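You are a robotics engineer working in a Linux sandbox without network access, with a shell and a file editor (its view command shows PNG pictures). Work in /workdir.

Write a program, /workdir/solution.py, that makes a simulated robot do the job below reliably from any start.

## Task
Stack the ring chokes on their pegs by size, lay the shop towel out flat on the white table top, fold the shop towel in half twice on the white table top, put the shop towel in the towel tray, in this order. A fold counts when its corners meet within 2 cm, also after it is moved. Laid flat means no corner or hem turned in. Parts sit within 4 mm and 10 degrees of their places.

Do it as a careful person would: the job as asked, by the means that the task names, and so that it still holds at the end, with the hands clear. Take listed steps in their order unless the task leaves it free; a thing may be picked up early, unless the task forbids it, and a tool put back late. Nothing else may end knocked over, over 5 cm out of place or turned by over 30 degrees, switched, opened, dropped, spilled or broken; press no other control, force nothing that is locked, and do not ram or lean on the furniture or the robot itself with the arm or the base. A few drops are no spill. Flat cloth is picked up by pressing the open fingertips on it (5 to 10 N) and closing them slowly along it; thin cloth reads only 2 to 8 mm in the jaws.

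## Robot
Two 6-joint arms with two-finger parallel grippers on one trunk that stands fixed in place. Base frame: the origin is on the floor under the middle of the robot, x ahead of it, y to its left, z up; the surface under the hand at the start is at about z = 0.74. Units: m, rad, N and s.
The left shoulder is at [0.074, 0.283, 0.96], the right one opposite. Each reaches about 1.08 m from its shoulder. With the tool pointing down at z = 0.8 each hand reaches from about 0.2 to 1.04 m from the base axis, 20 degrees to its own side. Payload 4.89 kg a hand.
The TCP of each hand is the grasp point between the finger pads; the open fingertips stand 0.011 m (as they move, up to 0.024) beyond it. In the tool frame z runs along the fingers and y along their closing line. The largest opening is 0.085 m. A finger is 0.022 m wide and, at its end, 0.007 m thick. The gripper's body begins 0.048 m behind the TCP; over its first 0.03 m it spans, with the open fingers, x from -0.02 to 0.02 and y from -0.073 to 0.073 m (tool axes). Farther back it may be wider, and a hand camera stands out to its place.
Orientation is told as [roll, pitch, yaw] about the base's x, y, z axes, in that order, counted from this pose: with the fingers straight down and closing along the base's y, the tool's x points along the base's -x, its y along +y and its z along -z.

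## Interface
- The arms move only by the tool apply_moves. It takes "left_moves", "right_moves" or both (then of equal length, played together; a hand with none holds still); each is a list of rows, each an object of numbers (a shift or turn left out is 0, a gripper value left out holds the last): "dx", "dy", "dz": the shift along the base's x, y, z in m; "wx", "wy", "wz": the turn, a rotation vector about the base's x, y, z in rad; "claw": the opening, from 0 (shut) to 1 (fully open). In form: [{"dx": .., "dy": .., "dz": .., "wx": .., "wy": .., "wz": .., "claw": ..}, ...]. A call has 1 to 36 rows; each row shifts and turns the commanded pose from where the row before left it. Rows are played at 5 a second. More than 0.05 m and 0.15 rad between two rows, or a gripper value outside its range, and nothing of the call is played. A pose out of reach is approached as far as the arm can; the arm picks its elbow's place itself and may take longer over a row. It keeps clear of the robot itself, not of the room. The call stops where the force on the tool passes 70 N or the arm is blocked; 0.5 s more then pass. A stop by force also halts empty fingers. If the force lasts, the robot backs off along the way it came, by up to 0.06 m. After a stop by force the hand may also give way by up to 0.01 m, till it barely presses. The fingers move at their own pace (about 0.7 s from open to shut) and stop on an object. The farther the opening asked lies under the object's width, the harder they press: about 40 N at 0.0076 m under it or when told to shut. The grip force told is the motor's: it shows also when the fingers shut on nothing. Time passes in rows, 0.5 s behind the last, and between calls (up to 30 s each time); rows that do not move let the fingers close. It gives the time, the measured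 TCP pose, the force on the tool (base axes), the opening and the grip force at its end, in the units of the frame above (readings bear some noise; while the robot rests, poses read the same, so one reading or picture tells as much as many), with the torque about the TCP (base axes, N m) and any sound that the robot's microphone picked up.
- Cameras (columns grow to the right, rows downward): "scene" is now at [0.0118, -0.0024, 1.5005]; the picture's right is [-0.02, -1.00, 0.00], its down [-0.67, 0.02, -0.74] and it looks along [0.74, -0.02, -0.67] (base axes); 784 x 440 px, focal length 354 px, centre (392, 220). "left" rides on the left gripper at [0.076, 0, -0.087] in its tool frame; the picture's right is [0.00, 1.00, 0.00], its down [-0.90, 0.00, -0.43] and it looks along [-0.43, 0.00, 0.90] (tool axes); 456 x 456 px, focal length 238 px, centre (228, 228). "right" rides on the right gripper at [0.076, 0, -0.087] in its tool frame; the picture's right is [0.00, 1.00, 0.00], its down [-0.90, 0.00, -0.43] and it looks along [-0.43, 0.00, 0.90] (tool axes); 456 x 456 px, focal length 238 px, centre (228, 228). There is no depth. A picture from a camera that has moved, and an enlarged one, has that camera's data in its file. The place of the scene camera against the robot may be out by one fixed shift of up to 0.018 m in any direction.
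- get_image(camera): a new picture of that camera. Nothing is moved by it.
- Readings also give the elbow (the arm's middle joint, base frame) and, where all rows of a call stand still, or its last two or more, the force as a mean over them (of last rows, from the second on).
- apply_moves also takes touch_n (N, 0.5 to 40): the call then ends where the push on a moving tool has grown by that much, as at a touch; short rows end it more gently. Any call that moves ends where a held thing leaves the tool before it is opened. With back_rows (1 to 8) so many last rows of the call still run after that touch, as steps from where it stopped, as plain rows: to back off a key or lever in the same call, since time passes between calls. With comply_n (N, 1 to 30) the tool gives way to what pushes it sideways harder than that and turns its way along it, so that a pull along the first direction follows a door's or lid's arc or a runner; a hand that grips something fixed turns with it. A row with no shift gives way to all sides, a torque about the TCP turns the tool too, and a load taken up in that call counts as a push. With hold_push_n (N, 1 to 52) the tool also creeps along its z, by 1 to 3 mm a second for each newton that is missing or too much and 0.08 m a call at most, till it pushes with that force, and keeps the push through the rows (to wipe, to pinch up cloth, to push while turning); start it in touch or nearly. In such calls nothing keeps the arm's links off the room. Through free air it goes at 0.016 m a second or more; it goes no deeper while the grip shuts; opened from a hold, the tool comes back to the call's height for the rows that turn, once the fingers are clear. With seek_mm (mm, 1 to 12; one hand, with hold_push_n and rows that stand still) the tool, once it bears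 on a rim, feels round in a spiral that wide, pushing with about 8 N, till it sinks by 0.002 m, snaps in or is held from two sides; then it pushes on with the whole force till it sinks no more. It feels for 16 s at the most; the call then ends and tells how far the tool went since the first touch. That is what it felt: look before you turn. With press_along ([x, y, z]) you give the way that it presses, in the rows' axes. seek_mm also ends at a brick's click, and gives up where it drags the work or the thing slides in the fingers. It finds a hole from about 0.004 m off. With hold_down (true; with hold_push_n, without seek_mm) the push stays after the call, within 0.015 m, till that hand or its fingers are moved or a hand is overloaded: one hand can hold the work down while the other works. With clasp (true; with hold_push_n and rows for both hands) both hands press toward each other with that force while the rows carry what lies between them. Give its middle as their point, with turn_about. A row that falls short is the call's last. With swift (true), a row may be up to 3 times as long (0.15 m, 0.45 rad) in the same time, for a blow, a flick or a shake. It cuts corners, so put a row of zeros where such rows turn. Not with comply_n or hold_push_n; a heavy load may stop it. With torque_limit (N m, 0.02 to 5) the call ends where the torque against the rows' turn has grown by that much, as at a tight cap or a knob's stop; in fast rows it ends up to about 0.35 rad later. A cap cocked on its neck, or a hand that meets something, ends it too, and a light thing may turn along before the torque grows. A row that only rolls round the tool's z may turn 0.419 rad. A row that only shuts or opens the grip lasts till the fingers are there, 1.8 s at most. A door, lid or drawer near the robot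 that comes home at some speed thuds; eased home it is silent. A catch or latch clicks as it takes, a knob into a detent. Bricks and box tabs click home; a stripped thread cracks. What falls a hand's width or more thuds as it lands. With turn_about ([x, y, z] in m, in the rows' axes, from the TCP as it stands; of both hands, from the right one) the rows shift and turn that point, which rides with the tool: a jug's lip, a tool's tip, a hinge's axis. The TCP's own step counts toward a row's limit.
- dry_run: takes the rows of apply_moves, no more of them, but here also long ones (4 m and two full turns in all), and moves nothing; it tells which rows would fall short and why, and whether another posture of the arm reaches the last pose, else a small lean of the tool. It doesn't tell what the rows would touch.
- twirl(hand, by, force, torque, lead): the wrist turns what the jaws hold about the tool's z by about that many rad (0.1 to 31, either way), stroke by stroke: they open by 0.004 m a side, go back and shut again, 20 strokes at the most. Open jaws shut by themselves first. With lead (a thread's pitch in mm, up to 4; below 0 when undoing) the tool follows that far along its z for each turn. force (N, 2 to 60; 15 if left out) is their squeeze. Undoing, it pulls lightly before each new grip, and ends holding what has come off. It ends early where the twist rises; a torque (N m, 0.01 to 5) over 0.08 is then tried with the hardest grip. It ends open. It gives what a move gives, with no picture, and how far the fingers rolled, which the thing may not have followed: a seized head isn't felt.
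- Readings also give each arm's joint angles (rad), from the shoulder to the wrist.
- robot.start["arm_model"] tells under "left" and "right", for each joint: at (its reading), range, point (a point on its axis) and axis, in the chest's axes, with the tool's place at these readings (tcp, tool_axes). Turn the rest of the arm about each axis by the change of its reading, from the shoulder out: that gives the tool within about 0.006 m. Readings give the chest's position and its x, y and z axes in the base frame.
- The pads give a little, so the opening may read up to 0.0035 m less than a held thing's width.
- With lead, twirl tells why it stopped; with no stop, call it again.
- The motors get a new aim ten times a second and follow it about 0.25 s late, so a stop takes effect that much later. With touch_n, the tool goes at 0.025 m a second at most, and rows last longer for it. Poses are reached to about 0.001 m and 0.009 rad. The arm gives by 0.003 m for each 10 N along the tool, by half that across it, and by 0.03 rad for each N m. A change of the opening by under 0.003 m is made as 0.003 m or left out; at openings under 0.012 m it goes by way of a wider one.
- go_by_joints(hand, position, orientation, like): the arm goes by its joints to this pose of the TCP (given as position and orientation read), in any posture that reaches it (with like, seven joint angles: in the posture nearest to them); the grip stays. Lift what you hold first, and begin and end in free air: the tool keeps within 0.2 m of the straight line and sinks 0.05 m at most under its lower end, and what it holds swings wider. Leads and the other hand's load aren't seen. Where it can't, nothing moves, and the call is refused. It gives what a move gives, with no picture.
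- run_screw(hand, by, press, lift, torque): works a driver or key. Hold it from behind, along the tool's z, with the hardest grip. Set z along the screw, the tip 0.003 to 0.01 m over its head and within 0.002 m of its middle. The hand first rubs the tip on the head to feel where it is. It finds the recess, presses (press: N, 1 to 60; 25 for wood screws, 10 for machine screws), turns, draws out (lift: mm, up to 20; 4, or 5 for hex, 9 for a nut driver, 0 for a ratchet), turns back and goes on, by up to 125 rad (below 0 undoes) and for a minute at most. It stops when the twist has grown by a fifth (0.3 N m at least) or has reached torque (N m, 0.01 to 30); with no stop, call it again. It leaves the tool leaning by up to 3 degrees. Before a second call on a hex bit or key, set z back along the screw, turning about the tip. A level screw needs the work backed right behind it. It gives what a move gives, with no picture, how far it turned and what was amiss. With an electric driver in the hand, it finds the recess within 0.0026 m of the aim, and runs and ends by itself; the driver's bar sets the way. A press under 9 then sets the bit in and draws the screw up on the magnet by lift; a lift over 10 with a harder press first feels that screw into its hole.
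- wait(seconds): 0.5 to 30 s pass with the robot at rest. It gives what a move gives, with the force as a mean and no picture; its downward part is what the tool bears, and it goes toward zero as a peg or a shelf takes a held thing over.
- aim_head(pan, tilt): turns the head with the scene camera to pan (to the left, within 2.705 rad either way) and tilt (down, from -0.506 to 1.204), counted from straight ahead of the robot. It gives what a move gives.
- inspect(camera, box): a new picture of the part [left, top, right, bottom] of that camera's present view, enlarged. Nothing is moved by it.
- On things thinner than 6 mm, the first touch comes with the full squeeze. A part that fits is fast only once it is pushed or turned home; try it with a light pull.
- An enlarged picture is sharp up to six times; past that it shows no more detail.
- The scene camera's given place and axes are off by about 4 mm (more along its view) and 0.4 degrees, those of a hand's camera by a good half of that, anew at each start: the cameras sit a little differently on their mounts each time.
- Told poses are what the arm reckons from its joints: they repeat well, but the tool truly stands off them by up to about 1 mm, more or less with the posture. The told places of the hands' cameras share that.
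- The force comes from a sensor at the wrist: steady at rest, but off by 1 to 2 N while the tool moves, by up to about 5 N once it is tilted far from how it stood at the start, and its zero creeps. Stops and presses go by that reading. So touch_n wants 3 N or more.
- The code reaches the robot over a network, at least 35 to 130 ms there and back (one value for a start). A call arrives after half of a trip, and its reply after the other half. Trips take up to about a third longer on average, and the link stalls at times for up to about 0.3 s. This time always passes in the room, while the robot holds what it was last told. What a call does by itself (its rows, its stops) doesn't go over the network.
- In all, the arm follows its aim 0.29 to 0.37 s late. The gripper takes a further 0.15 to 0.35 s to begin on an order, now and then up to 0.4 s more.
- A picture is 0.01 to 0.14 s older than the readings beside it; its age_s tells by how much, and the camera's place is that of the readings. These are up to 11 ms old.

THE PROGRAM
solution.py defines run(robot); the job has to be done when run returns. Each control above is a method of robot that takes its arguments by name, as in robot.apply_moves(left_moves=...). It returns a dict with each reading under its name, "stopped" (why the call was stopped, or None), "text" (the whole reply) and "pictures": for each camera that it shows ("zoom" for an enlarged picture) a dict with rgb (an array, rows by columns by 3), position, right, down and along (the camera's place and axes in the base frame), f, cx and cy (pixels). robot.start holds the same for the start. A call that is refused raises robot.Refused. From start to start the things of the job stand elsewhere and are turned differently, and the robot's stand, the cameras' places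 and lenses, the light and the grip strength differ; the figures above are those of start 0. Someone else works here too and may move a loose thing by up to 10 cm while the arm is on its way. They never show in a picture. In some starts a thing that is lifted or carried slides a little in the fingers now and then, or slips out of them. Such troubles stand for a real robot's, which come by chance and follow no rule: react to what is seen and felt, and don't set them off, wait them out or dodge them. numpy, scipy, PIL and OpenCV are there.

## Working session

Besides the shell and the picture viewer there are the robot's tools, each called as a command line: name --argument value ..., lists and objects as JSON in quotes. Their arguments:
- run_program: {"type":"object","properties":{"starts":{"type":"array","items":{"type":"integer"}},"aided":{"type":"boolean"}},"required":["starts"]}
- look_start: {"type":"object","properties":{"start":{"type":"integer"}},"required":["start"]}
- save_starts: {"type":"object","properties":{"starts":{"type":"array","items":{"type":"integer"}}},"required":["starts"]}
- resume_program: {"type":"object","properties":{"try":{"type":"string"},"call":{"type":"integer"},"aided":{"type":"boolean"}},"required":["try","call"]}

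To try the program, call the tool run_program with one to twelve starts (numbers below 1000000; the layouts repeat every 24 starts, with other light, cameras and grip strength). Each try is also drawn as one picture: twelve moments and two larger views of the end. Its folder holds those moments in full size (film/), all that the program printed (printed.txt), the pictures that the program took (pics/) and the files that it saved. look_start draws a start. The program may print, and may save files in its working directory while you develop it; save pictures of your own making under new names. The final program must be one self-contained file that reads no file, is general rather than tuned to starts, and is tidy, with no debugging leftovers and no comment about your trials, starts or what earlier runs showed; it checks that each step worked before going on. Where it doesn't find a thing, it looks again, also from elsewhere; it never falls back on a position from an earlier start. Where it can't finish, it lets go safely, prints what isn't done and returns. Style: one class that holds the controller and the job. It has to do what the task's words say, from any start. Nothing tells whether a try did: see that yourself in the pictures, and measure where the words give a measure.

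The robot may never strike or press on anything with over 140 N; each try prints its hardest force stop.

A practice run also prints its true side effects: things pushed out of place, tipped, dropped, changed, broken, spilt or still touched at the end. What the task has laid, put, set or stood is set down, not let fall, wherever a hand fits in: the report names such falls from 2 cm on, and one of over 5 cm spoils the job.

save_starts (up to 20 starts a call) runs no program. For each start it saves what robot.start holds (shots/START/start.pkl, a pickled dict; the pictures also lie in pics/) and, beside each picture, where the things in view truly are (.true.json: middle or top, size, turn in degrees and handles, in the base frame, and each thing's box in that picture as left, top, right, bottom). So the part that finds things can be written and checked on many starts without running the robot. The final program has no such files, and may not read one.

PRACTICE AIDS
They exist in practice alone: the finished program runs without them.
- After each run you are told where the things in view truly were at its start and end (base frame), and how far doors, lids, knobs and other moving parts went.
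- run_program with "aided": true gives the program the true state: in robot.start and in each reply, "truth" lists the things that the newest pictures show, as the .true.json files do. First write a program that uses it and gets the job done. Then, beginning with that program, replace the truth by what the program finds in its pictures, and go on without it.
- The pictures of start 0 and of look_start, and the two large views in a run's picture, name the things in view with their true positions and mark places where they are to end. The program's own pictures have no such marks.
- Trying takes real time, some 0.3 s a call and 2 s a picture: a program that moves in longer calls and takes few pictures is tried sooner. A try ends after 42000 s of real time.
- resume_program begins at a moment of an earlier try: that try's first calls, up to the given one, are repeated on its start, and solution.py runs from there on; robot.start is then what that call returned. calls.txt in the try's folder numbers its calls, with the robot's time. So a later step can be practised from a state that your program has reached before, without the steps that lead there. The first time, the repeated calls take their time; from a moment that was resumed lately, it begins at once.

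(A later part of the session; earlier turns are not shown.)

```bash
cd /workdir && cat dev/p_head.py dev/p_core.py
```

```text
"""Stack the ring chokes on their pegs, lay the shop towel flat, fold it twice, put it in the tray.

A pose is (x, y, z, yaw, lean_x, lean_y): the TCP, the turn about the vertical, and the lean of
the fingers away from straight down, as a horizontal vector whose length is the angle.
Pictures are read by colour relative to the white table top, which cancels shadows and casts.
"""
from types import SimpleNamespace

import cv2
import numpy as np
from scipy import ndimage, optimize
from scipy.spatial.transform import Rotation

HANDS = ("left", "right")
ROW_KEYS = ("dx", "dy", "dz", "wx", "wy", "wz")
SIDE = {"left": 1, "right": -1}
PARK = {"left": (0.50, 0.42, 1.02), "right": (0.46, -0.55, 1.02)}
DOWN = [0, 0, -1]
FULL_OPENING = 0.085
TIP = 0.024                                    # shut fingertips beyond the TCP
TABLE_HEIGHT = 0.74                            # first guess; it is measured by touch
BOARD_THICKNESS = 0.018
CHOKE_NAMES = ("small", "medium", "large")
CHOKE_RADIUS = (0.0173, 0.0222, 0.0274)
CHOKE_HEIGHT = (0.013, 0.016, 0.018)
TOWEL_LENGTH, TOWEL_WIDTH = 0.455, 0.34
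OVERHANG = 0.020                               # of a hem past the table's edge, to be taken by its faces
BITE = 0.020                                   # cloth between the pads
MARGIN = 0.022                                 # along a hem, from the corner to the pads' middle
HEM_LEAN = 1.0
HEM_OPENING = 0.056
UNDER_HEM = 0.026                              # how far below the table's top the lower finger comes in
# Trailing hanging cloth onto a surface: (part of the way, part of the height).
TRAIL = ((0.015, 1.01), (0.14, 0.93), (0.26, 0.85), (0.57, 0.56), (0.86, 0.2), (0.965, 0.045), (1, 0))
# Carrying a hem over a fold: (part of the way, height over the fold's radius, lean).
ARCH = ((0, 0.08, 0.95), (0.15, 0.42, 0.6), (0.42, 0.72, 0.1), (0.6, 0.72, 0), (0.88, 0.28, 0), (1, 0, 0))


def unit(v):
    return np.asarray(v, float) / np.linalg.norm(v)


def heading(angle):
    return np.array([np.cos(angle), np.sin(angle)])


def bearing(v):
    return np.arctan2(v[1], v[0])


def left_of(v):
    return np.array([-v[1], v[0]])


def turned(v, angle):
    return np.cos(angle) * np.asarray(v) + np.sin(angle) * left_of(v)


def gap(a, b):
    return float(np.linalg.norm(np.subtract(a, b)))


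def disc(radius):
    size = 2 * int(round(radius)) + 1
    return cv2.getStructuringElement(cv2.MORPH_ELLIPSE, (size, size))


def morph(mask, operation, radius):
    return cv2.morphologyEx(mask.astype(np.uint8), operation, disc(radius)) > 0


def blobs(mask, least=1):
    """The connected parts of a mask with at least so many cells, largest first."""
    labels, _ = ndimage.label(mask)
    sizes = np.bincount(labels.ravel())[1:]
    return [labels == i + 1 for i in np.argsort(-sizes) if sizes[i] >= least]


def turn_of(pose):
    return Rotation.from_rotvec([pose[5], -pose[4], 0]) * Rotation.from_rotvec([0, 0, pose[3]])


def finger_axis(pose):
    return turn_of(pose).apply([0, 0, -1])


def tip_length(opening):
    """How far the fingertips stand beyond the TCP at an opening."""
    return TIP - 0.057 + np.sqrt(0.057 ** 2 - (opening / 2 - 0.0065) ** 2)


def pose_at(point, yaw, lean=(0, 0), beyond=TIP):
    """The pose that puts the spot `beyond` the TCP at a point."""
    pose = np.r_[point, yaw, lean].astype(float)
    pose[:3] -= beyond * finger_axis(pose)
    return pose


def project(pic, points):
    local = (np.asarray(points) - pic.position) @ pic.axes.T
    return pic.centre + pic.f * local[..., :2] / np.maximum(local[..., 2:], 1e-3)


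def rays(pic, pixels):
    local = (np.asarray(pixels, float) - pic.centre) / pic.f
    return local @ pic.axes[:2] + pic.axes[2]


def on_level(pic, pixels, z):
    """Where the rays through some pixels meet the height z."""
    ray = rays(pic, pixels)
    return pic.position + ray * (z - pic.position[2]) / np.minimum(ray[..., 2:], -1e-3)


def read(image, pixels):
    """An image's values at a 2-D array of pixels; NaN outside of it."""
    return cv2.remap(image.astype(np.float32), (pixels - 0.5).astype(np.float32), None,
                     cv2.INTER_LINEAR, borderValue=(np.nan,) * 4)


def top_view(pic, middle, half, z, cell):
    """A picture's colours redrawn on a level grid, whose first index runs along x."""
    counts = np.round(np.broadcast_to(half, 2) / cell).astype(int)
    steps = [np.arange(-n, n + 1) * cell for n in counts]
    xy = np.stack(np.meshgrid(*steps, indexing="ij"), -1) + np.asarray(middle)[:2]
    colours = read(pic.colours, project(pic, np.dstack([xy, np.full(xy.shape[:2], z)])))
    return SimpleNamespace(xy=xy, cell=cell, colours=colours)


def cell_values(view, grid, points):
    """The values of a top view's grid at some points."""
    index = (np.asarray(points)[..., :2] - view.xy[0, 0]) / view.cell
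    return ndimage.map_coordinates(grid.astype(float), np.moveaxis(np.atleast_2d(index), -1, 0),
                                   order=1, mode="nearest")


def is_table(colours, tolerance=0.06):
    return (np.hypot(colours[..., 0], colours[..., 1]) < tolerance) & (colours[..., 2] > -0.95)


def is_copper(colours):
    return (colours[..., 0] > 0.33) & (colours[..., 1] > 0.22)


def is_wood(colours):
    red, yellow = colours[..., 0], colours[..., 1]
    return (yellow > 0.14) & (red > 0.3 * yellow) & (red < 1.05 * yellow) & (red < 0.33)


def is_red(colours):
    return (colours[..., 0] > 0.33) & (colours[..., 1] < 0.3 * colours[..., 0])


def is_blue(colours):
    return (colours[..., 0] < -0.11) & (colours[..., 1] < -0.11)


def cloth_mask(view):
    """The cells of a top view that show the towel: red squares, pale stripes and a pale hem."""
    red, yellow = view.colours[..., 0], view.colours[..., 1]
    squares = morph(is_red(view.colours), cv2.MORPH_OPEN, 0.002 / view.cell)
    parts = blobs(morph(squares, cv2.MORPH_CLOSE, 0.009 / view.cell), 0.004 / view.cell ** 2)
    if not parts:
        return squares & False
    tinted = (red > 0.07) & (yellow < 0.07) & morph(parts[0], cv2.MORPH_DILATE, 0.012 / view.cell)
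    cloth = morph(morph(parts[0] | tinted, cv2.MORPH_CLOSE, 0.002 / view.cell), cv2.MORPH_OPEN, 0.002 / view.cell)
    return ndimage.binary_fill_holes(blobs(cloth)[0])


def outline_of(view, mask):
    """A mask's outline, anticlockwise, as points one millimetre apart."""
    contour = max(cv2.findContours(mask.astype(np.uint8), cv2.RETR_EXTERNAL, cv2.CHAIN_APPROX_NONE)[0], key=len)
    points = ndimage.gaussian_filter1d(view.xy[contour[:, 0, 1], contour[:, 0, 0]], 1, axis=0, mode="wrap")
    if cv2.contourArea(points.astype(np.float32), oriented=True) < 0:
        points = points[::-1]
    points = np.vstack([points, points[0]])
    run = np.r_[0, np.cumsum(np.linalg.norm(np.diff(points, axis=0), axis=1))]
    return np.transpose([np.interp(np.arange(0, run[-1], 0.001), run, part) for part in points.T])


def stretch(outline, index, first, last):
    """The part of an outline from `first` to `last` metres past one of its points."""
    return outline.take(index + np.linspace(first * 1000, last * 1000, 20).round().astype(int), axis=0, mode="wrap")


def direction(points):
    """The way that a run of points takes."""
    way = np.linalg.svd(points - points.mean(axis=0))[2][0]
    return way * np.sign(way @ (points[-1] - points[0]))


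def missing_tip(outline, index):
    """How far a corner falls short of where its two sides would meet."""
    sides = [stretch(outline, index, 0.025 * way, 0.085 * way) for way in (-1, 1)]
    normals = np.array([left_of(direction(side)) for side in sides])
    if abs(np.linalg.det(normals)) < 0.7:
        return np.inf
    tip = np.linalg.solve(normals, [normal @ side.mean(axis=0) for normal, side in zip(normals, sides)])
    inside = cv2.pointPolygonTest(outline.astype(np.float32), tuple(map(float, tip)), True)
    return max(0.0, -inside)


class Job:
    def __init__(self, robot):
        self.robot = robot
        self.now = robot.start
        self.table_z = TABLE_HEIGHT
        self.table = None                      # (near, right) and (far, left) corner of the top
        self.mount = {camera: np.zeros(6) for camera in HANDS + ("scene",)}
        self.white = {}
        self.scene = robot.start["pictures"]["scene"]
        self.hand_view = {hand: self.camera_in_tool(hand) for hand in HANDS}
        self.overview = None
        self.pegs = None
        self.board = None
        self.towel_spot = None

    # ---------------------------------------------------------------- moving

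    def pose(self, hand):
        turn = Rotation.from_euler("xyz", self.now[f"{hand}_orientation"])
        axis = turn.apply([0, 0, -1])
        lean = axis[:2] * np.arccos(np.clip(-axis[2], -1, 1)) / max(np.hypot(*axis[:2]), 1e-9)
        yaw = (turn_of(np.r_[0, 0, 0, 0, lean]).inv() * turn).as_rotvec()[2]
        return np.r_[self.now[f"{hand}_position"], yaw, lean]

    def tip(self, hand):
        return self.pose(hand)[:3] + TIP * finger_axis(self.pose(hand))

    def opening(self, hand):
        return self.now[f"{hand}_gripper_width"]

    def force(self, hand):
        return np.array(self.now[f"{hand}_force"])

    def play(self, rows, **options):
        """Play rows for one or both hands; returns why they were stopped, or None."""
        for first in range(0, max(map(len, rows.values())), 36):
            calls = {f"{hand}_moves": part[first:first + 36] for hand, part in rows.items()}
            self.now = self.robot.apply_moves(**calls, **options)
            if self.now["stopped"]:
                return self.now["stopped"]
        return None

    def move(self, paths, step=0.048, opening=None, rest=1, **options):
        """Lead the hands together through their poses; returns why they were stopped, or None."""
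        legs = {hand: np.vstack([self.pose(hand), path]) for hand, path in paths.items()}
        spans = np.array([np.diff(leg, axis=0) for leg in legs.values()])
        turns = np.abs(spans[..., 3]) + np.linalg.norm(spans[..., 4:], axis=-1)
        needed = np.maximum(np.linalg.norm(spans[..., :3], axis=-1) / step, turns / 0.145)
        marks = np.r_[0, np.cumsum(np.maximum(np.ceil(needed.max(axis=0)), 1))]
        rows = {}
        for hand, leg in legs.items():
            poses = np.array([np.interp(np.arange(marks[-1] + 1), marks, part) for part in leg.T]).T
            shifts = [np.r_[b[:3] - a[:3], (turn_of(b) * turn_of(a).inv()).as_rotvec()]
                      for a, b in zip(poses, poses[1:])] + [np.zeros(6)] * rest
            rows[hand] = [dict(zip(ROW_KEYS, map(float, shift))) for shift in shifts]
            if opening is not None:
                rows[hand][0]["claw"] = min(1.0, opening / FULL_OPENING)
        return self.play(rows, **options)

    def grip(self, hands, opening):
        return self.play({hand: [{"claw": min(1.0, opening / FULL_OPENING)}] for hand in hands})

    def shifted(self, hand, shift):
        return self.pose(hand) + np.r_[shift, 0, 0, 0]

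    def settle_at(self, hand, pose):
        """Bring the hand exactly to a pose that it is already close to."""
        for _ in range(3):
            if gap(self.pose(hand)[:3], pose[:3]) < 0.0004:
                break
            self.move({hand: [pose]})

    def spare_reach(self, hand, pose):
        """How much farther the arm could stretch at a pose; below zero it is out of reach."""
        model = self.robot.start["arm_model"][hand]
        points, normal = np.array(model["point"]), unit(model["axis"][1])
        links = np.diff(points[[1, 3, 4]], axis=0)
        arm = np.linalg.norm(links - np.outer(links @ normal, normal), axis=1).sum()
        sideways = (points[5] - points[0]) @ normal
        axis = finger_axis(pose)
        wrist = pose[:3] - (points[5][2] - model["tcp"][2]) * axis
        wrist = wrist - self.robot.start["chest position"] - points[0]
        plane = bearing(wrist) - np.arcsin(sideways / np.hypot(*wrist[:2]))
        normal = np.r_[left_of(heading(plane)), 0]
        wrist = wrist - sideways * normal - gap(points[6][:2], points[5][:2]) * unit(np.cross(axis, normal))
        return arm - 0.003 - np.linalg.norm(wrist)

    def outward(self, hand, point):
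        return unit(np.asarray(point)[:2] - self.robot.start["arm_model"][hand]["point"][0][:2])

    def within_reach(self, hand, pose, direction=None):
        """The pose, leaned about the fingertips just enough to be reached; None if it can't be."""
        pose = np.asarray(pose, float)
        tip = pose[:3] + TIP * finger_axis(pose)
        direction = self.outward(hand, tip) if direction is None else direction
        for angle in np.arange(0, 0.9, 0.03):
            leaned = pose_at(tip, pose[3], pose[4:] + angle * direction)
            if self.spare_reach(hand, leaned) > 0:
                return leaned
        return None

    def travel(self, goals, opening=None, height=0.10):
        """Go to poses by way of a safe height of the fingertips over the table."""
        paths = {}
        for hand, goal in goals.items():
            ends = np.array([self.pose(hand), goal], float)
            ends[:, 2] = np.maximum(ends[:, 2], self.table_z + height + TIP)
            ends = [self.within_reach(hand, end) for end in ends]
            if any(end is None for end in ends):
                raise RuntimeError(f"{np.round(goal[:3], 2)} is out of the {hand} hand's reach")
            paths[hand] = ends + [goal]
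        return self.move(paths, opening=opening)

    def park(self, hands=HANDS):
        away = {hand: np.r_[PARK[hand], self.pose(hand)[3], 0, 0]
                for hand in hands if gap(self.pose(hand)[:3], PARK[hand]) > 0.02}
        if away:
            self.travel(away)

    # ---------------------------------------------------------------- looking

    def camera_in_tool(self, hand):
        told = self.robot.start["pictures"][hand]
        back = Rotation.from_euler("xyz", self.robot.start[f"{hand}_orientation"]).inv()
        return SimpleNamespace(
            position=back.apply(told["position"] - np.array(self.robot.start[f"{hand}_position"])),
            axes=back.apply([told["right"], told["down"], told["along"]]),
            f=told["f"], centre=np.array([told["cx"], told["cy"]]), shape=told["rgb"].shape)

    @staticmethod
    def mounted(told, mount):
        """A picture's camera, corrected by a shift and a turn in its own axes."""
        axes = np.array([told["right"], told["down"], told["along"]])
        return SimpleNamespace(position=told["position"] + mount[:3] @ axes,
                               axes=Rotation.from_rotvec(mount[3:]).as_matrix() @ axes,
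                               f=told["f"], centre=np.array([told["cx"], told["cy"]]), told=told)

    def develop(self, camera, told):
        """A picture with its corrected camera and its (red, yellow, light) relative to the table."""
        pic = self.mounted(told, self.mount[camera])
        logs = np.log(told["rgb"].astype(np.float32) + 4)
        colours = np.dstack([logs[..., 0] - logs[..., 1], logs[..., 1] - logs[..., 2], logs.max(axis=2)])
        colours = cv2.GaussianBlur(colours, (0, 0), 1.0)
        pixels = np.stack(np.meshgrid(*(np.arange(0, n, 3) for n in colours.shape[1::-1])), -1)
        spots = on_level(pic, pixels, self.table_z)[..., :2]
        low, high = self.table if self.table is not None else ((0.6, -0.5), (1.1, 0.5))
        seen = colours[::3, ::3][((spots > low) & (spots < high)).all(axis=-1)]
        white = self.white.get(camera, np.array([0.1, 0.1, 4.7]))
        near = np.hypot(*(seen[:, :2] - white[:2]).T) < (0.05 if camera in self.white else 0.2)
        seen = seen[near & (seen[:, 2] > white[2] - 0.6)]
        if len(seen) > 1000:
            counts, reds, yellows = np.histogram2d(seen[:, 0], seen[:, 1], bins=24)
            i, j = np.unravel_index(ndimage.gaussian_filter(counts, 1).argmax(), counts.shape)
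            white = np.median(seen[np.hypot(seen[:, 0] - reds[i], seen[:, 1] - yellows[j]) < 0.04], axis=0)
            self.white[camera] = white
        pic.colours = colours - white.astype(np.float32)
        return pic

    def look(self, camera, points):
        """An enlarged picture of the part of a camera's view that holds some points."""
        if camera == "scene":
            lens, shape = self.mounted(self.scene, self.mount[camera]), self.scene["rgb"].shape
        else:
            fixed, pose = self.hand_view[camera], self.pose(camera)
            lens = SimpleNamespace(position=pose[:3] + turn_of(pose).apply(fixed.position), f=fixed.f,
                                   axes=turn_of(pose).apply(fixed.axes), centre=fixed.centre)
            shape = fixed.shape
        pixels, size = project(lens, points), np.array(shape[1::-1])
        span = size * np.clip((np.ptp(pixels, axis=0) / size).max(), 1 / 6, 1)
        corner = np.clip((pixels.min(axis=0) + pixels.max(axis=0) - span) / 2, 0, size - span)
        reply = self.robot.inspect(camera=camera, box=[int(v) for v in np.r_[corner, corner + span]])
        return self.develop(camera, reply["pictures"]["zoom"])

    def look_around(self, camera, middle, half, z=None):
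        corners = np.asarray(middle)[:2] + half * np.array([[1, 1], [1, -1], [-1, 1], [-1, -1]])
        return self.look(camera, np.c_[corners, np.full(4, self.table_z if z is None else z)])

    def find_table(self, pic):
        view = top_view(pic, (0.9, 0), (0.6, 1.1), self.table_z, 0.004)
        parts = blobs(morph(is_table(view.colours, 0.035), cv2.MORPH_OPEN, 4), 5000)
        if not parts:
            return None
        top = morph(parts[0], cv2.MORPH_CLOSE, 8)
        bounds = []
        for axis in (0, 1):
            values = np.ma.array(view.xy[..., axis], mask=~top)
            bounds.append([np.percentile(values.min(axis=axis).compressed(), 35),
                           np.percentile(values.max(axis=axis).compressed(), 65)])
        return np.array(bounds).T

    def face_table(self):
        """Turn the head to the table and find the edges of its top."""
        self.park()
        for pan in (0.0, -0.4, 0.4):
            self.now = self.robot.aim_head(pan=pan, tilt=0.75)
            self.now = self.robot.wait(seconds=0.5)
            self.scene = self.robot.get_image(camera="scene")["pictures"]["scene"]
            self.table = self.find_table(self.develop("scene", self.scene))
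            if self.table is not None:
                return
        raise RuntimeError("the white table top was not found")

    def survey(self):
        """With the hands out of the way, a top view of the whole table."""
        self.park()
        middle, half = self.table.mean(axis=0), np.ptp(self.table, axis=0) / 2
        pic = self.look_around("scene", middle, half)
        self.overview = self.table_view(pic, middle, half, self.table_z + 0.008, 0.002)
        return pic

    def table_view(self, pic, middle, half, z, cell):
        """A top view in which all that lies beyond the table's edges is blank."""
        view = top_view(pic, middle, half, z, cell)
        below = on_level(pic, project(pic, np.dstack([view.xy, np.full(view.xy.shape[:2], z)])), self.table_z)
        inside = (below[..., :2] > self.table[0] + 0.004) & (below[..., :2] < self.table[1] - 0.004)
        view.colours[~inside.all(axis=-1)] = np.nan
        return view

    def free_spot(self, hand, near, radius):
        """The bare spot of the table nearest to a point that the hand reaches with ease."""
        view = self.overview
        room = ndimage.distance_transform_edt(np.pad(is_table(view.colours), 1))[1:-1, 1:-1] * view.cell
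        spots, room = view.xy[::4, ::4].reshape(-1, 2), room[::4, ::4].ravel()
        cost = np.linalg.norm(spots - near[:2], axis=1) + 30 * np.maximum(radius - room, 0)
        for spot in spots[np.argsort(cost)]:
            beside_pegs = self.pegs and min(gap(spot, peg.xy) for peg in self.pegs) < 0.11
            if not beside_pegs and self.spare_reach(hand, np.r_[spot, self.table_z + 0.15, 0, 0, 0]) > 0.02:
                return spot
        raise RuntimeError("there is no free spot on the table")

    def feel_table(self, near):
        spot = self.free_spot("left", near, 0.06)
        self.travel({"left": pose_at(np.r_[spot, self.table_z + 0.03], 0)}, opening=0.02)
        if not self.move({"left": [self.shifted("left", (0, 0, -0.06))]}, step=0.004, touch_n=4):
            raise RuntimeError("the table was not felt where it was seen")
        self.table_z = self.pose("left")[2] - tip_length(self.opening("left")) + 0.0003
```

```bash
cd /workdir && cat dev/p_towel.py
```

```text
    # ---------------------------------------------------------------- seeing the towel

    @staticmethod
    def towel_in(view, turn=0.0):
        """The towel in a top view, with its corners: near left, near right, far right, far left."""
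        mask = cloth_mask(view)
        if not mask.any():
            return None
        outline = outline_of(view, mask)
        box = cv2.boxPoints(cv2.minAreaRect(outline.astype(np.float32)))
        angle = (bearing(box[1] - box[0]) + np.pi / 4) % (np.pi / 2) - np.pi / 4 + turn
        indices = [int((outline @ heading(angle + np.pi * (3 + 2 * k) / 4)).argmax()) for k in range(4)]
        return SimpleNamespace(view=view, mask=mask, outline=outline, indices=indices, corners=outline[indices],
                               area=mask.sum() * view.cell ** 2, middle=view.xy[mask].mean(axis=0))

    def see_towel(self, height=0.002, turn=0.0):
        """Look at the towel where it last lay; look over the whole table if it isn't all there."""
        for _ in range(3):
            if self.towel_spot is not None:
                pic = self.look_around("scene", self.towel_spot, 0.31)
                towel = self.towel_in(top_view(pic, self.towel_spot, 0.31, self.table_z + height, 0.001), turn)
                if towel and np.abs(towel.outline - self.towel_spot).max() < 0.3:
                    self.towel_spot = towel.middle
                    return towel
            middle, half = self.table.mean(axis=0), np.ptp(self.table, axis=0) / 2 + 0.05
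            towel = self.towel_in(top_view(self.look_around("scene", middle, half), middle, half, self.table_z, 0.002))
            self.towel_spot = (towel.outline.min(axis=0) + towel.outline.max(axis=0)) / 2 if towel else None
        raise RuntimeError("the shop towel was not found")

    @staticmethod
    def shape_errors(towel, length, width):
        """How far an outline is from a rectangle: in its sides, at its corners and along its hems."""
        sides = np.linalg.norm(np.roll(towel.corners, -1, axis=0) - towel.corners, axis=1)
        hull = cv2.convexHull(towel.outline.astype(np.float32))
        return SimpleNamespace(
            sides=sides - (length, width, length, width), area=towel.area / (length * width),
            tips=np.array([missing_tip(towel.outline, index) for index in towel.indices]),
            dent=max(cv2.pointPolygonTest(hull, tuple(map(float, point)), True) for point in towel.outline[::5]))

    def lies_flat(self, towel):
        errors = self.shape_errors(towel, TOWEL_LENGTH, TOWEL_WIDTH)
        print("  shape", np.round(errors.sides * 1000), round(errors.area, 3), np.round(errors.tips * 1000), round(errors.dent * 1000), self.vs_towel(towel))  # DEV
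        return (np.abs(errors.sides).max() < 0.02 and errors.area > 0.98
                and errors.tips.max() < 0.009 and errors.dent < 0.018)

    def see_tray(self):
        """The tray's middle, the way of its long side and its half sizes, at the rim."""
        middle, half = self.table.mean(axis=0), np.ptp(self.table, axis=0) / 2
        view = self.table_view(self.look_around("scene", middle, half), middle, half, self.table_z + 0.03, 0.002)
        parts = blobs(morph(is_blue(view.colours), cv2.MORPH_CLOSE, 3), 3000)
        if not parts:
            raise RuntimeError("the towel tray was not found")
        box = cv2.boxPoints(cv2.minAreaRect(view.xy[parts[0]].astype(np.float32))).astype(float)
        short, long = sorted((box[1] - box[0], box[2] - box[1]), key=np.linalg.norm)
        return SimpleNamespace(middle=box.mean(axis=0), along=unit(long) * np.sign(long[0]), corners=box,
                               half=np.array([np.linalg.norm(long), np.linalg.norm(short)]) / 2)

    def see_workplace(self):
        """Find the tray, the free lane between it and the peg board, and the table's near edge there."""
        self.park()
        self.tray = self.see_tray()
        self.lane = (self.board.middle[1] - self.board.half[1] + self.tray.corners[:, 1].max()) / 2
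        middle, half = np.array([self.table[0, 0], self.lane]), np.array([0.03, 0.3])
        view = top_view(self.look_around("scene", middle, half), middle, half, self.table_z, 0.0005)
        yellow = np.nanmedian(view.colours[..., 1], axis=1)
        self.edge = view.xy[np.flatnonzero(yellow > yellow.max() / 2)[-1], 0, 0] + view.cell / 2

    def feel_edge(self):
        """Touch the table's edge with a lower finger, beside the tray, where no cloth hangs."""
        y = self.tray.corners[:, 1].max()
        self.travel({"right": self.hem_pose("right", (self.edge - 0.012, y), -UNDER_HEM)}, opening=HEM_OPENING, height=0.06)
        if not self.move({"right": [self.shifted("right", (0.025, 0, 0))]}, step=0.002, touch_n=3):
            raise RuntimeError("the table's edge was not felt where it was seen")
        self.felt_edge = self.pose("right")[0] - self.hem_pose("right", (0, y), 0)[0]
        print("  felt", self.felt_edge, self.edge, self.force("right"))  # DEV
        self.move({"right": [self.shifted("right", (-0.01, 0, 0))]}, rest=0)

    # ---------------------------------------------------------------- sliding cloth

    def drag(self, spots, yaws, opening, pivot, stages):
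        """Press the fingertips on the towel and slide it so that a pivot passes (place, turn) stages."""
        self.park([hand for hand in HANDS if hand not in spots])
        beyond = tip_length(max(opening, 0.013))
        self.travel({hand: self.reaching(hand, pose_at(np.r_[spot, self.table_z + 0.03], yaws[hand], beyond=beyond))
                     for hand, spot in spots.items()}, opening=opening, height=0.07)
        self.move({hand: [self.shifted(hand, (0, 0, -0.025))] for hand in spots}, step=0.01, rest=0)
        press = dict(hold_push_n=self.P.get('push', 5), press_along=DOWN)
        self.play({hand: [{}] * 6 for hand in spots}, **press)
        print("  press", self.state(spots), [round(self.force(h)[2], 1) for h in spots])  # DEV
        places, turns = np.array([pivot] + [place for place, _ in stages]), [0] + [turn for _, turn in stages]
        rows = np.maximum(np.linalg.norm(np.diff(places, axis=0), axis=1) / 0.015, np.abs(np.diff(turns)) / 0.08)
        marks = np.r_[0, np.cumsum(np.ceil(rows + 1e-6))]
        paths = {hand: [] for hand in spots}
        for row in np.arange(marks[-1]) + 1:
            x, y, turn = (np.interp(row, marks, part) for part in (*places.T, turns))
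            for hand, spot in spots.items():
                paths[hand].append(self.pose(hand) + np.r_[(x, y) + turned(spot - pivot, turn) - spot, 0, turn, 0, 0])
        self.move(paths, rest=2, **press)
        self.move({hand: [self.shifted(hand, (0, 0, 0.03))] for hand in spots}, step=0.015, rest=0)
        self.park()

    def hem_spots(self, towel, parts):
        """The points of the near hem at some distances from its left end; below zero, from its right end."""
        hem = np.roll(towel.outline, -towel.indices[0], axis=0)[:(towel.indices[1] - towel.indices[0]) % len(towel.outline)]
        ys = [towel.corners[0, 1] - part if part > 0 else towel.corners[1, 1] - part for part in parts]
        return [hem[np.argsort(np.abs(hem[:, 1] - y))[:12]].mean(axis=0) for y in ys]

    def overhangs(self, spots):
        return all(abs(self.edge - OVERHANG - spot[0]) < 0.0045 for spot in spots)

    def bring_corners_over(self, y):
        """Slide the open towel till its near corners stand out past the table's edge."""
        for _ in range(4):
            towel = self.see_towel()
            ends = self.hem_spots(towel, (MARGIN, -MARGIN))
            print("  ends", np.round(np.ravel(ends) * 1000), self.vs_towel(towel))  # DEV
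            if self.overhangs(ends):
                return towel
            across = unit(ends[0] - ends[1])
            inner = towel.view.xy[ndimage.distance_transform_edt(towel.mask) * towel.view.cell > 0.016]
            inner = inner[(inner - ends[0]) @ -left_of(across) > OVERHANG + 0.012]
            spots = {hand: inner[np.linalg.norm(inner - end + 0.035 * left_of(across), axis=1).argmin()]
                     for hand, end in zip(HANDS, ends)}
            turn = np.pi / 2 - bearing(across)
            self.drag(spots, {hand: -side * np.pi / 2 - turn for hand, side in SIDE.items()}, 0,
                      np.mean(ends, axis=0), [((self.edge - OVERHANG, y), turn)])
        raise RuntimeError("the shop towel could not be slid to the table's edge")

    def bring_end_over(self, way, y, height):
        """Turn the folded towel till the end that lies some way stands out past the table's edge."""
        for _ in range(4):
            towel = self.see_towel(height)
            ends = (towel.corners + np.roll(towel.corners, -1, axis=0)) / 2
            middle = towel.corners.mean(axis=0)
            end = ends[((ends - middle) @ way / np.linalg.norm(ends - middle, axis=1)).argmax()]
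            turn = (np.pi - bearing(end - middle) + 1) % (2 * np.pi) - 1
            print("  end", np.round(end * 1000), round(turn, 3), self.vs_towel(), np.round(towel.corners * 1000).astype(int).tolist())  # DEV
            if self.overhangs([end]) and abs(turn) < 0.06:
                return towel
            goal = np.array([self.edge - OVERHANG + gap(end, middle), y])
            stages = [(goal, turn)]
            if abs(turn) > 0.3:
                radius = np.linalg.norm(towel.corners - middle, axis=1).max()
                room = np.array([self.edge + radius, min(self.lane, self.tray.corners[:, 1].max() + radius + 0.03)])
                stages = [(room, 0), (room, turn)] + stages
            self.drag({"right": middle}, {"right": np.pi / 2 - turn}, FULL_OPENING, middle, stages)
            way = np.array([-1, 0])
        raise RuntimeError("the folded towel could not be slid to the table's edge")

    # ---------------------------------------------------------------- holding cloth

    def reaching(self, hand, pose):
        reached = self.within_reach(hand, pose)
        if reached is None:
            raise RuntimeError(f"{np.round(pose[:3], 2)} is out of the {hand} hand's reach")
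        return reached

    def holds_cloth(self, hands):
        return all(0.0003 < self.opening(hand) < 0.02 for hand in hands)

    def hem_pose(self, hand, spot, height, opening=HEM_OPENING):
        """The pose, leaned to take a hem, that has its lower fingertip at some height over a spot."""
        lean = self.P.get('lean', HEM_LEAN)
        middle = np.r_[spot, self.table_z + height] + opening / 2 * np.array([np.cos(lean), 0, np.sin(lean)])
        return pose_at(middle, -SIDE[hand] * np.pi / 2, (lean, 0), tip_length(max(opening, 0.013)))

    def take_hem(self, spots):
        """Lift an overhanging hem on the lower fingers and shut the upper ones on it; tells whether all hold it."""
        def poses(*marks):
            return {hand: [self.hem_pose(hand, (self.felt_edge + x, spot[1]), *mark) for x, *mark in marks]
                    for hand, spot in spots.items()}

        self.travel({hand: path[0] for hand, path in poses((-0.035, -UNDER_HEM)).items()}, opening=HEM_OPENING, height=0.06)
        deep = self.P.get('deep', 0)
        self.move(poses((-0.0025, -UNDER_HEM), (-0.0025, 0.005), (deep, 0.008)), step=0.008)
        for hand in spots: self.look_around(hand, self.tip(hand), 0.06)  # DEV
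        shut = poses((deep, 0.008, 0))
        rows = {hand: [dict(zip(ROW_KEYS, map(float, (shut[hand][0] - self.pose(hand))[:3] / 6)), claw=float(opening / FULL_OPENING))
                       for opening in np.linspace(HEM_OPENING, 0, 7)[1:]] for hand in spots}
        self.play(rows)
        self.grip(spots, 0)
        for hand in spots: self.look_around(hand, self.tip(hand), 0.06)  # DEV
        print("  take", self.state(spots), self.vs_towel())  # DEV
        return self.holds_cloth(spots)

    def lead(self, paths, step=0.03, rest=1):
        """Carry cloth with the fingertips through (point, yaw, lean) marks; tells whether it is still held."""
        poses = {hand: [self.reaching(hand, pose_at(*mark)) for mark in marks] for hand, marks in paths.items()}
        return not self.move(poses, step=step, rest=rest) and self.holds_cloth(paths)

    def let_go(self, hands, sweep=0.0):
        """Open the fingers low over the table, so that the hem sinks flat, and draw them back."""
        self.grip(hands, self.P.get('w', 0.05))
        self.move({hand: [self.shifted(hand, (sweep, 0, 0) - 0.04 * finger_axis(self.pose(hand)))] for hand in hands},
                  step=0.015, rest=0)

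    def put_down(self, hands):
        print("  put down", self.state(hands))  # DEV
        self.lead({hand: [(np.r_[self.tip(hand)[:2], self.table_z + 0.01], self.pose(hand)[3], (0, 0))] for hand in hands})
        self.let_go(hands)

    # ---------------------------------------------------------------- laying the towel flat

    def span(self):
        return gap(self.tip("left")[:2], self.tip("right")[:2])

    def abreast(self, marks, y, span):
        """The paths of two hands that hold a hem across the table, from (x, height, lean) marks."""
        return {hand: [((x, y + side * span / 2, self.table_z + height), -side * np.pi / 2, (lean, 0))
                       for x, height, lean in marks] for hand, side in SIDE.items()}

    def draw_taut(self):
        """Part the hands till the hem between them is just taut; tells whether both still hold it."""
        def pull():
            self.play({hand: [{}] * 3 for hand in HANDS})
            return (self.force("right") - self.force("left")) @ across / 2

        def part(distance, **options):
            self.move({hand: [self.shifted(hand, side * distance / 2 * across)] for hand, side in SIDE.items()},
                      step=0.0025, rest=0, **options)

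        across = np.r_[unit((self.tip("left") - self.tip("right"))[:2]), 0]
        slack = np.clip(pull(), -1, 1)
        for _ in range(6):
            part(TOWEL_LENGTH + 0.02 - self.span(), touch_n=3)
            tension = pull() - slack
            print("  taut", round(self.span(), 4), round(tension, 1), round(slack, 1))  # DEV
            if tension > 1.2 or not self.holds_cloth(HANDS) or self.span() > TOWEL_LENGTH + 0.015:
                break
        part(-np.clip(0.006 * np.log(max(tension, 1.5) / 1.5), 0, 0.02))
        print("  taut", round(self.span(), 4), round(pull() - slack, 1))  # DEV
        return self.holds_cloth(HANDS)

    def spread_towel(self):
        """Hang the towel from its two near corners and trail it onto the table, away from the robot."""
        towel = self.bring_corners_over(self.lane)
        if not self.take_hem(dict(zip(HANDS, self.hem_spots(towel, (MARGIN, -MARGIN))))):
            self.grip(HANDS, 0.07)
            return
        y = (self.tip("left") + self.tip("right"))[1] / 2
        lifted = self.abreast([(self.edge + 0.005, 0.035, 0.8), (self.edge + 0.03, 0.08, 0)], y, self.span() - 0.005)
        if not (self.lead(lifted) and self.draw_taut()):
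            self.put_down(HANDS)
            return
        span, drop = self.span(), TOWEL_WIDTH - BITE
        start = self.edge + 0.02
        held = self.lead(self.abreast([(start + 0.03, drop + 0.05, 0), (start, drop + 0.045, 0)], self.lane, span), step=0.04, rest=3)
        print("  hang", self.state(HANDS))  # DEV
        marks = [(start + part * drop, height * drop + self.P.get('h', 0.01), 0) for part, height in TRAIL]
        if held and self.lead(self.abreast(marks, self.lane, span)):
            self.let_go(HANDS, self.P.get('sweep', 0))
        else:
            self.put_down(HANDS)

    def lay_flat(self):
        """Spread the towel till it is seen to lie flat."""
        for _ in range(self.P.get('passes', 6)):
            self.spread_towel()
            self.park()
            if self.lies_flat(self.see_towel()):
                return
        print("ERR not flat")  # DEV

    # ---------------------------------------------------------------- folding

    def fold(self, towel, spots):
        """Take the near hem at some spots and lay its corners on the far ones; tells whether it was carried over."""
        if not self.take_hem(spots):
            self.grip(spots, 0.07)
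            return False
        near, far = towel.corners[:2], towel.corners[:1:-1]
        across, laid = unit(near[0] - near[1]), unit(far[0] - far[1])
        radius = gap(near.mean(axis=0), far.mean(axis=0)) / 2 - BITE
        paths = {}
        for hand in spots:
            start = self.tip(hand)[:2]
            offset = start - near.mean(axis=0) + (self.edge - self.felt_edge, 0)
            end = far.mean(axis=0) + (offset @ across) * laid - (offset @ left_of(across) - self.P.get('short', 0.004)) * left_of(laid)
            turn = bearing(laid) - bearing(across)
            paths[hand] = [(np.r_[start + part * (end - start), self.table_z + self.P.get('h', 0.01) + 0.002 * len(HANDS) / len(spots) + rise * radius],
                            self.pose(hand)[3] + part * turn, (lean, 0)) for part, rise, lean in ARCH]
        if not self.lead(paths):
            self.put_down(spots)
            return False
        self.look_around("scene", far.mean(axis=0), 0.25 if len(spots) > 1 else 0.12); print("  over", self.state(spots), self.vs_towel())  # DEV
        self.let_go(spots, self.P.get('sweep', 0))
        return True

    def put_in_tray(self, packet):
        """Take the folded towel by its hems and trail it into the tray, toward the robot."""
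        if not self.take_hem({"right": self.hem_spots(packet, [-self.P.get('m3', 0.075)])[0]}):
            self.grip(["right"], 0.07)
            return False
        start, tray = self.tip("right")[:2], self.tray
        drop = TOWEL_LENGTH / 2 - BITE
        middle = tray.middle + (start[1] - packet.middle[1]) * left_of(tray.along)
        first, last = middle + (TOWEL_LENGTH / 4) * tray.along, middle - (TOWEL_LENGTH / 4 - BITE) * tray.along
        yaw = bearing(tray.along) + np.pi / 2
        marks = [(np.r_[start, self.table_z + 0.04], np.pi / 2, (0.9, 0)),
                 (np.r_[start + (0.06, 0), self.table_z + 0.14], np.pi / 2, (0.5, 0)),
                 (np.r_[start + (0.14, 0), self.table_z + drop + 0.07], np.pi / 2, (0, 0)),
                 (np.r_[first, self.table_z + drop + 0.07], yaw, (0, 0))]
        held = self.lead({"right": marks}, rest=3)
        self.look_around("scene", first, 0.2, 0.85); print("  hang", self.state(["right"]), self.vs_towel())  # DEV
        marks = [(np.r_[first + (last - first) * part, self.table_z + height * drop + 0.018], yaw,
                  self.P.get('t3', 0.45) * min(1, 2 * part) * tray.along) for part, height in TRAIL]
        if not (held and self.lead({"right": marks}, step=0.02)):
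            self.put_down(["right"])
            return False
        self.look_around("scene", tray.middle, 0.17); print("  over", self.state(["right"]), self.vs_towel())  # DEV
        self.let_go(["right"], -0.01)
        return True
```

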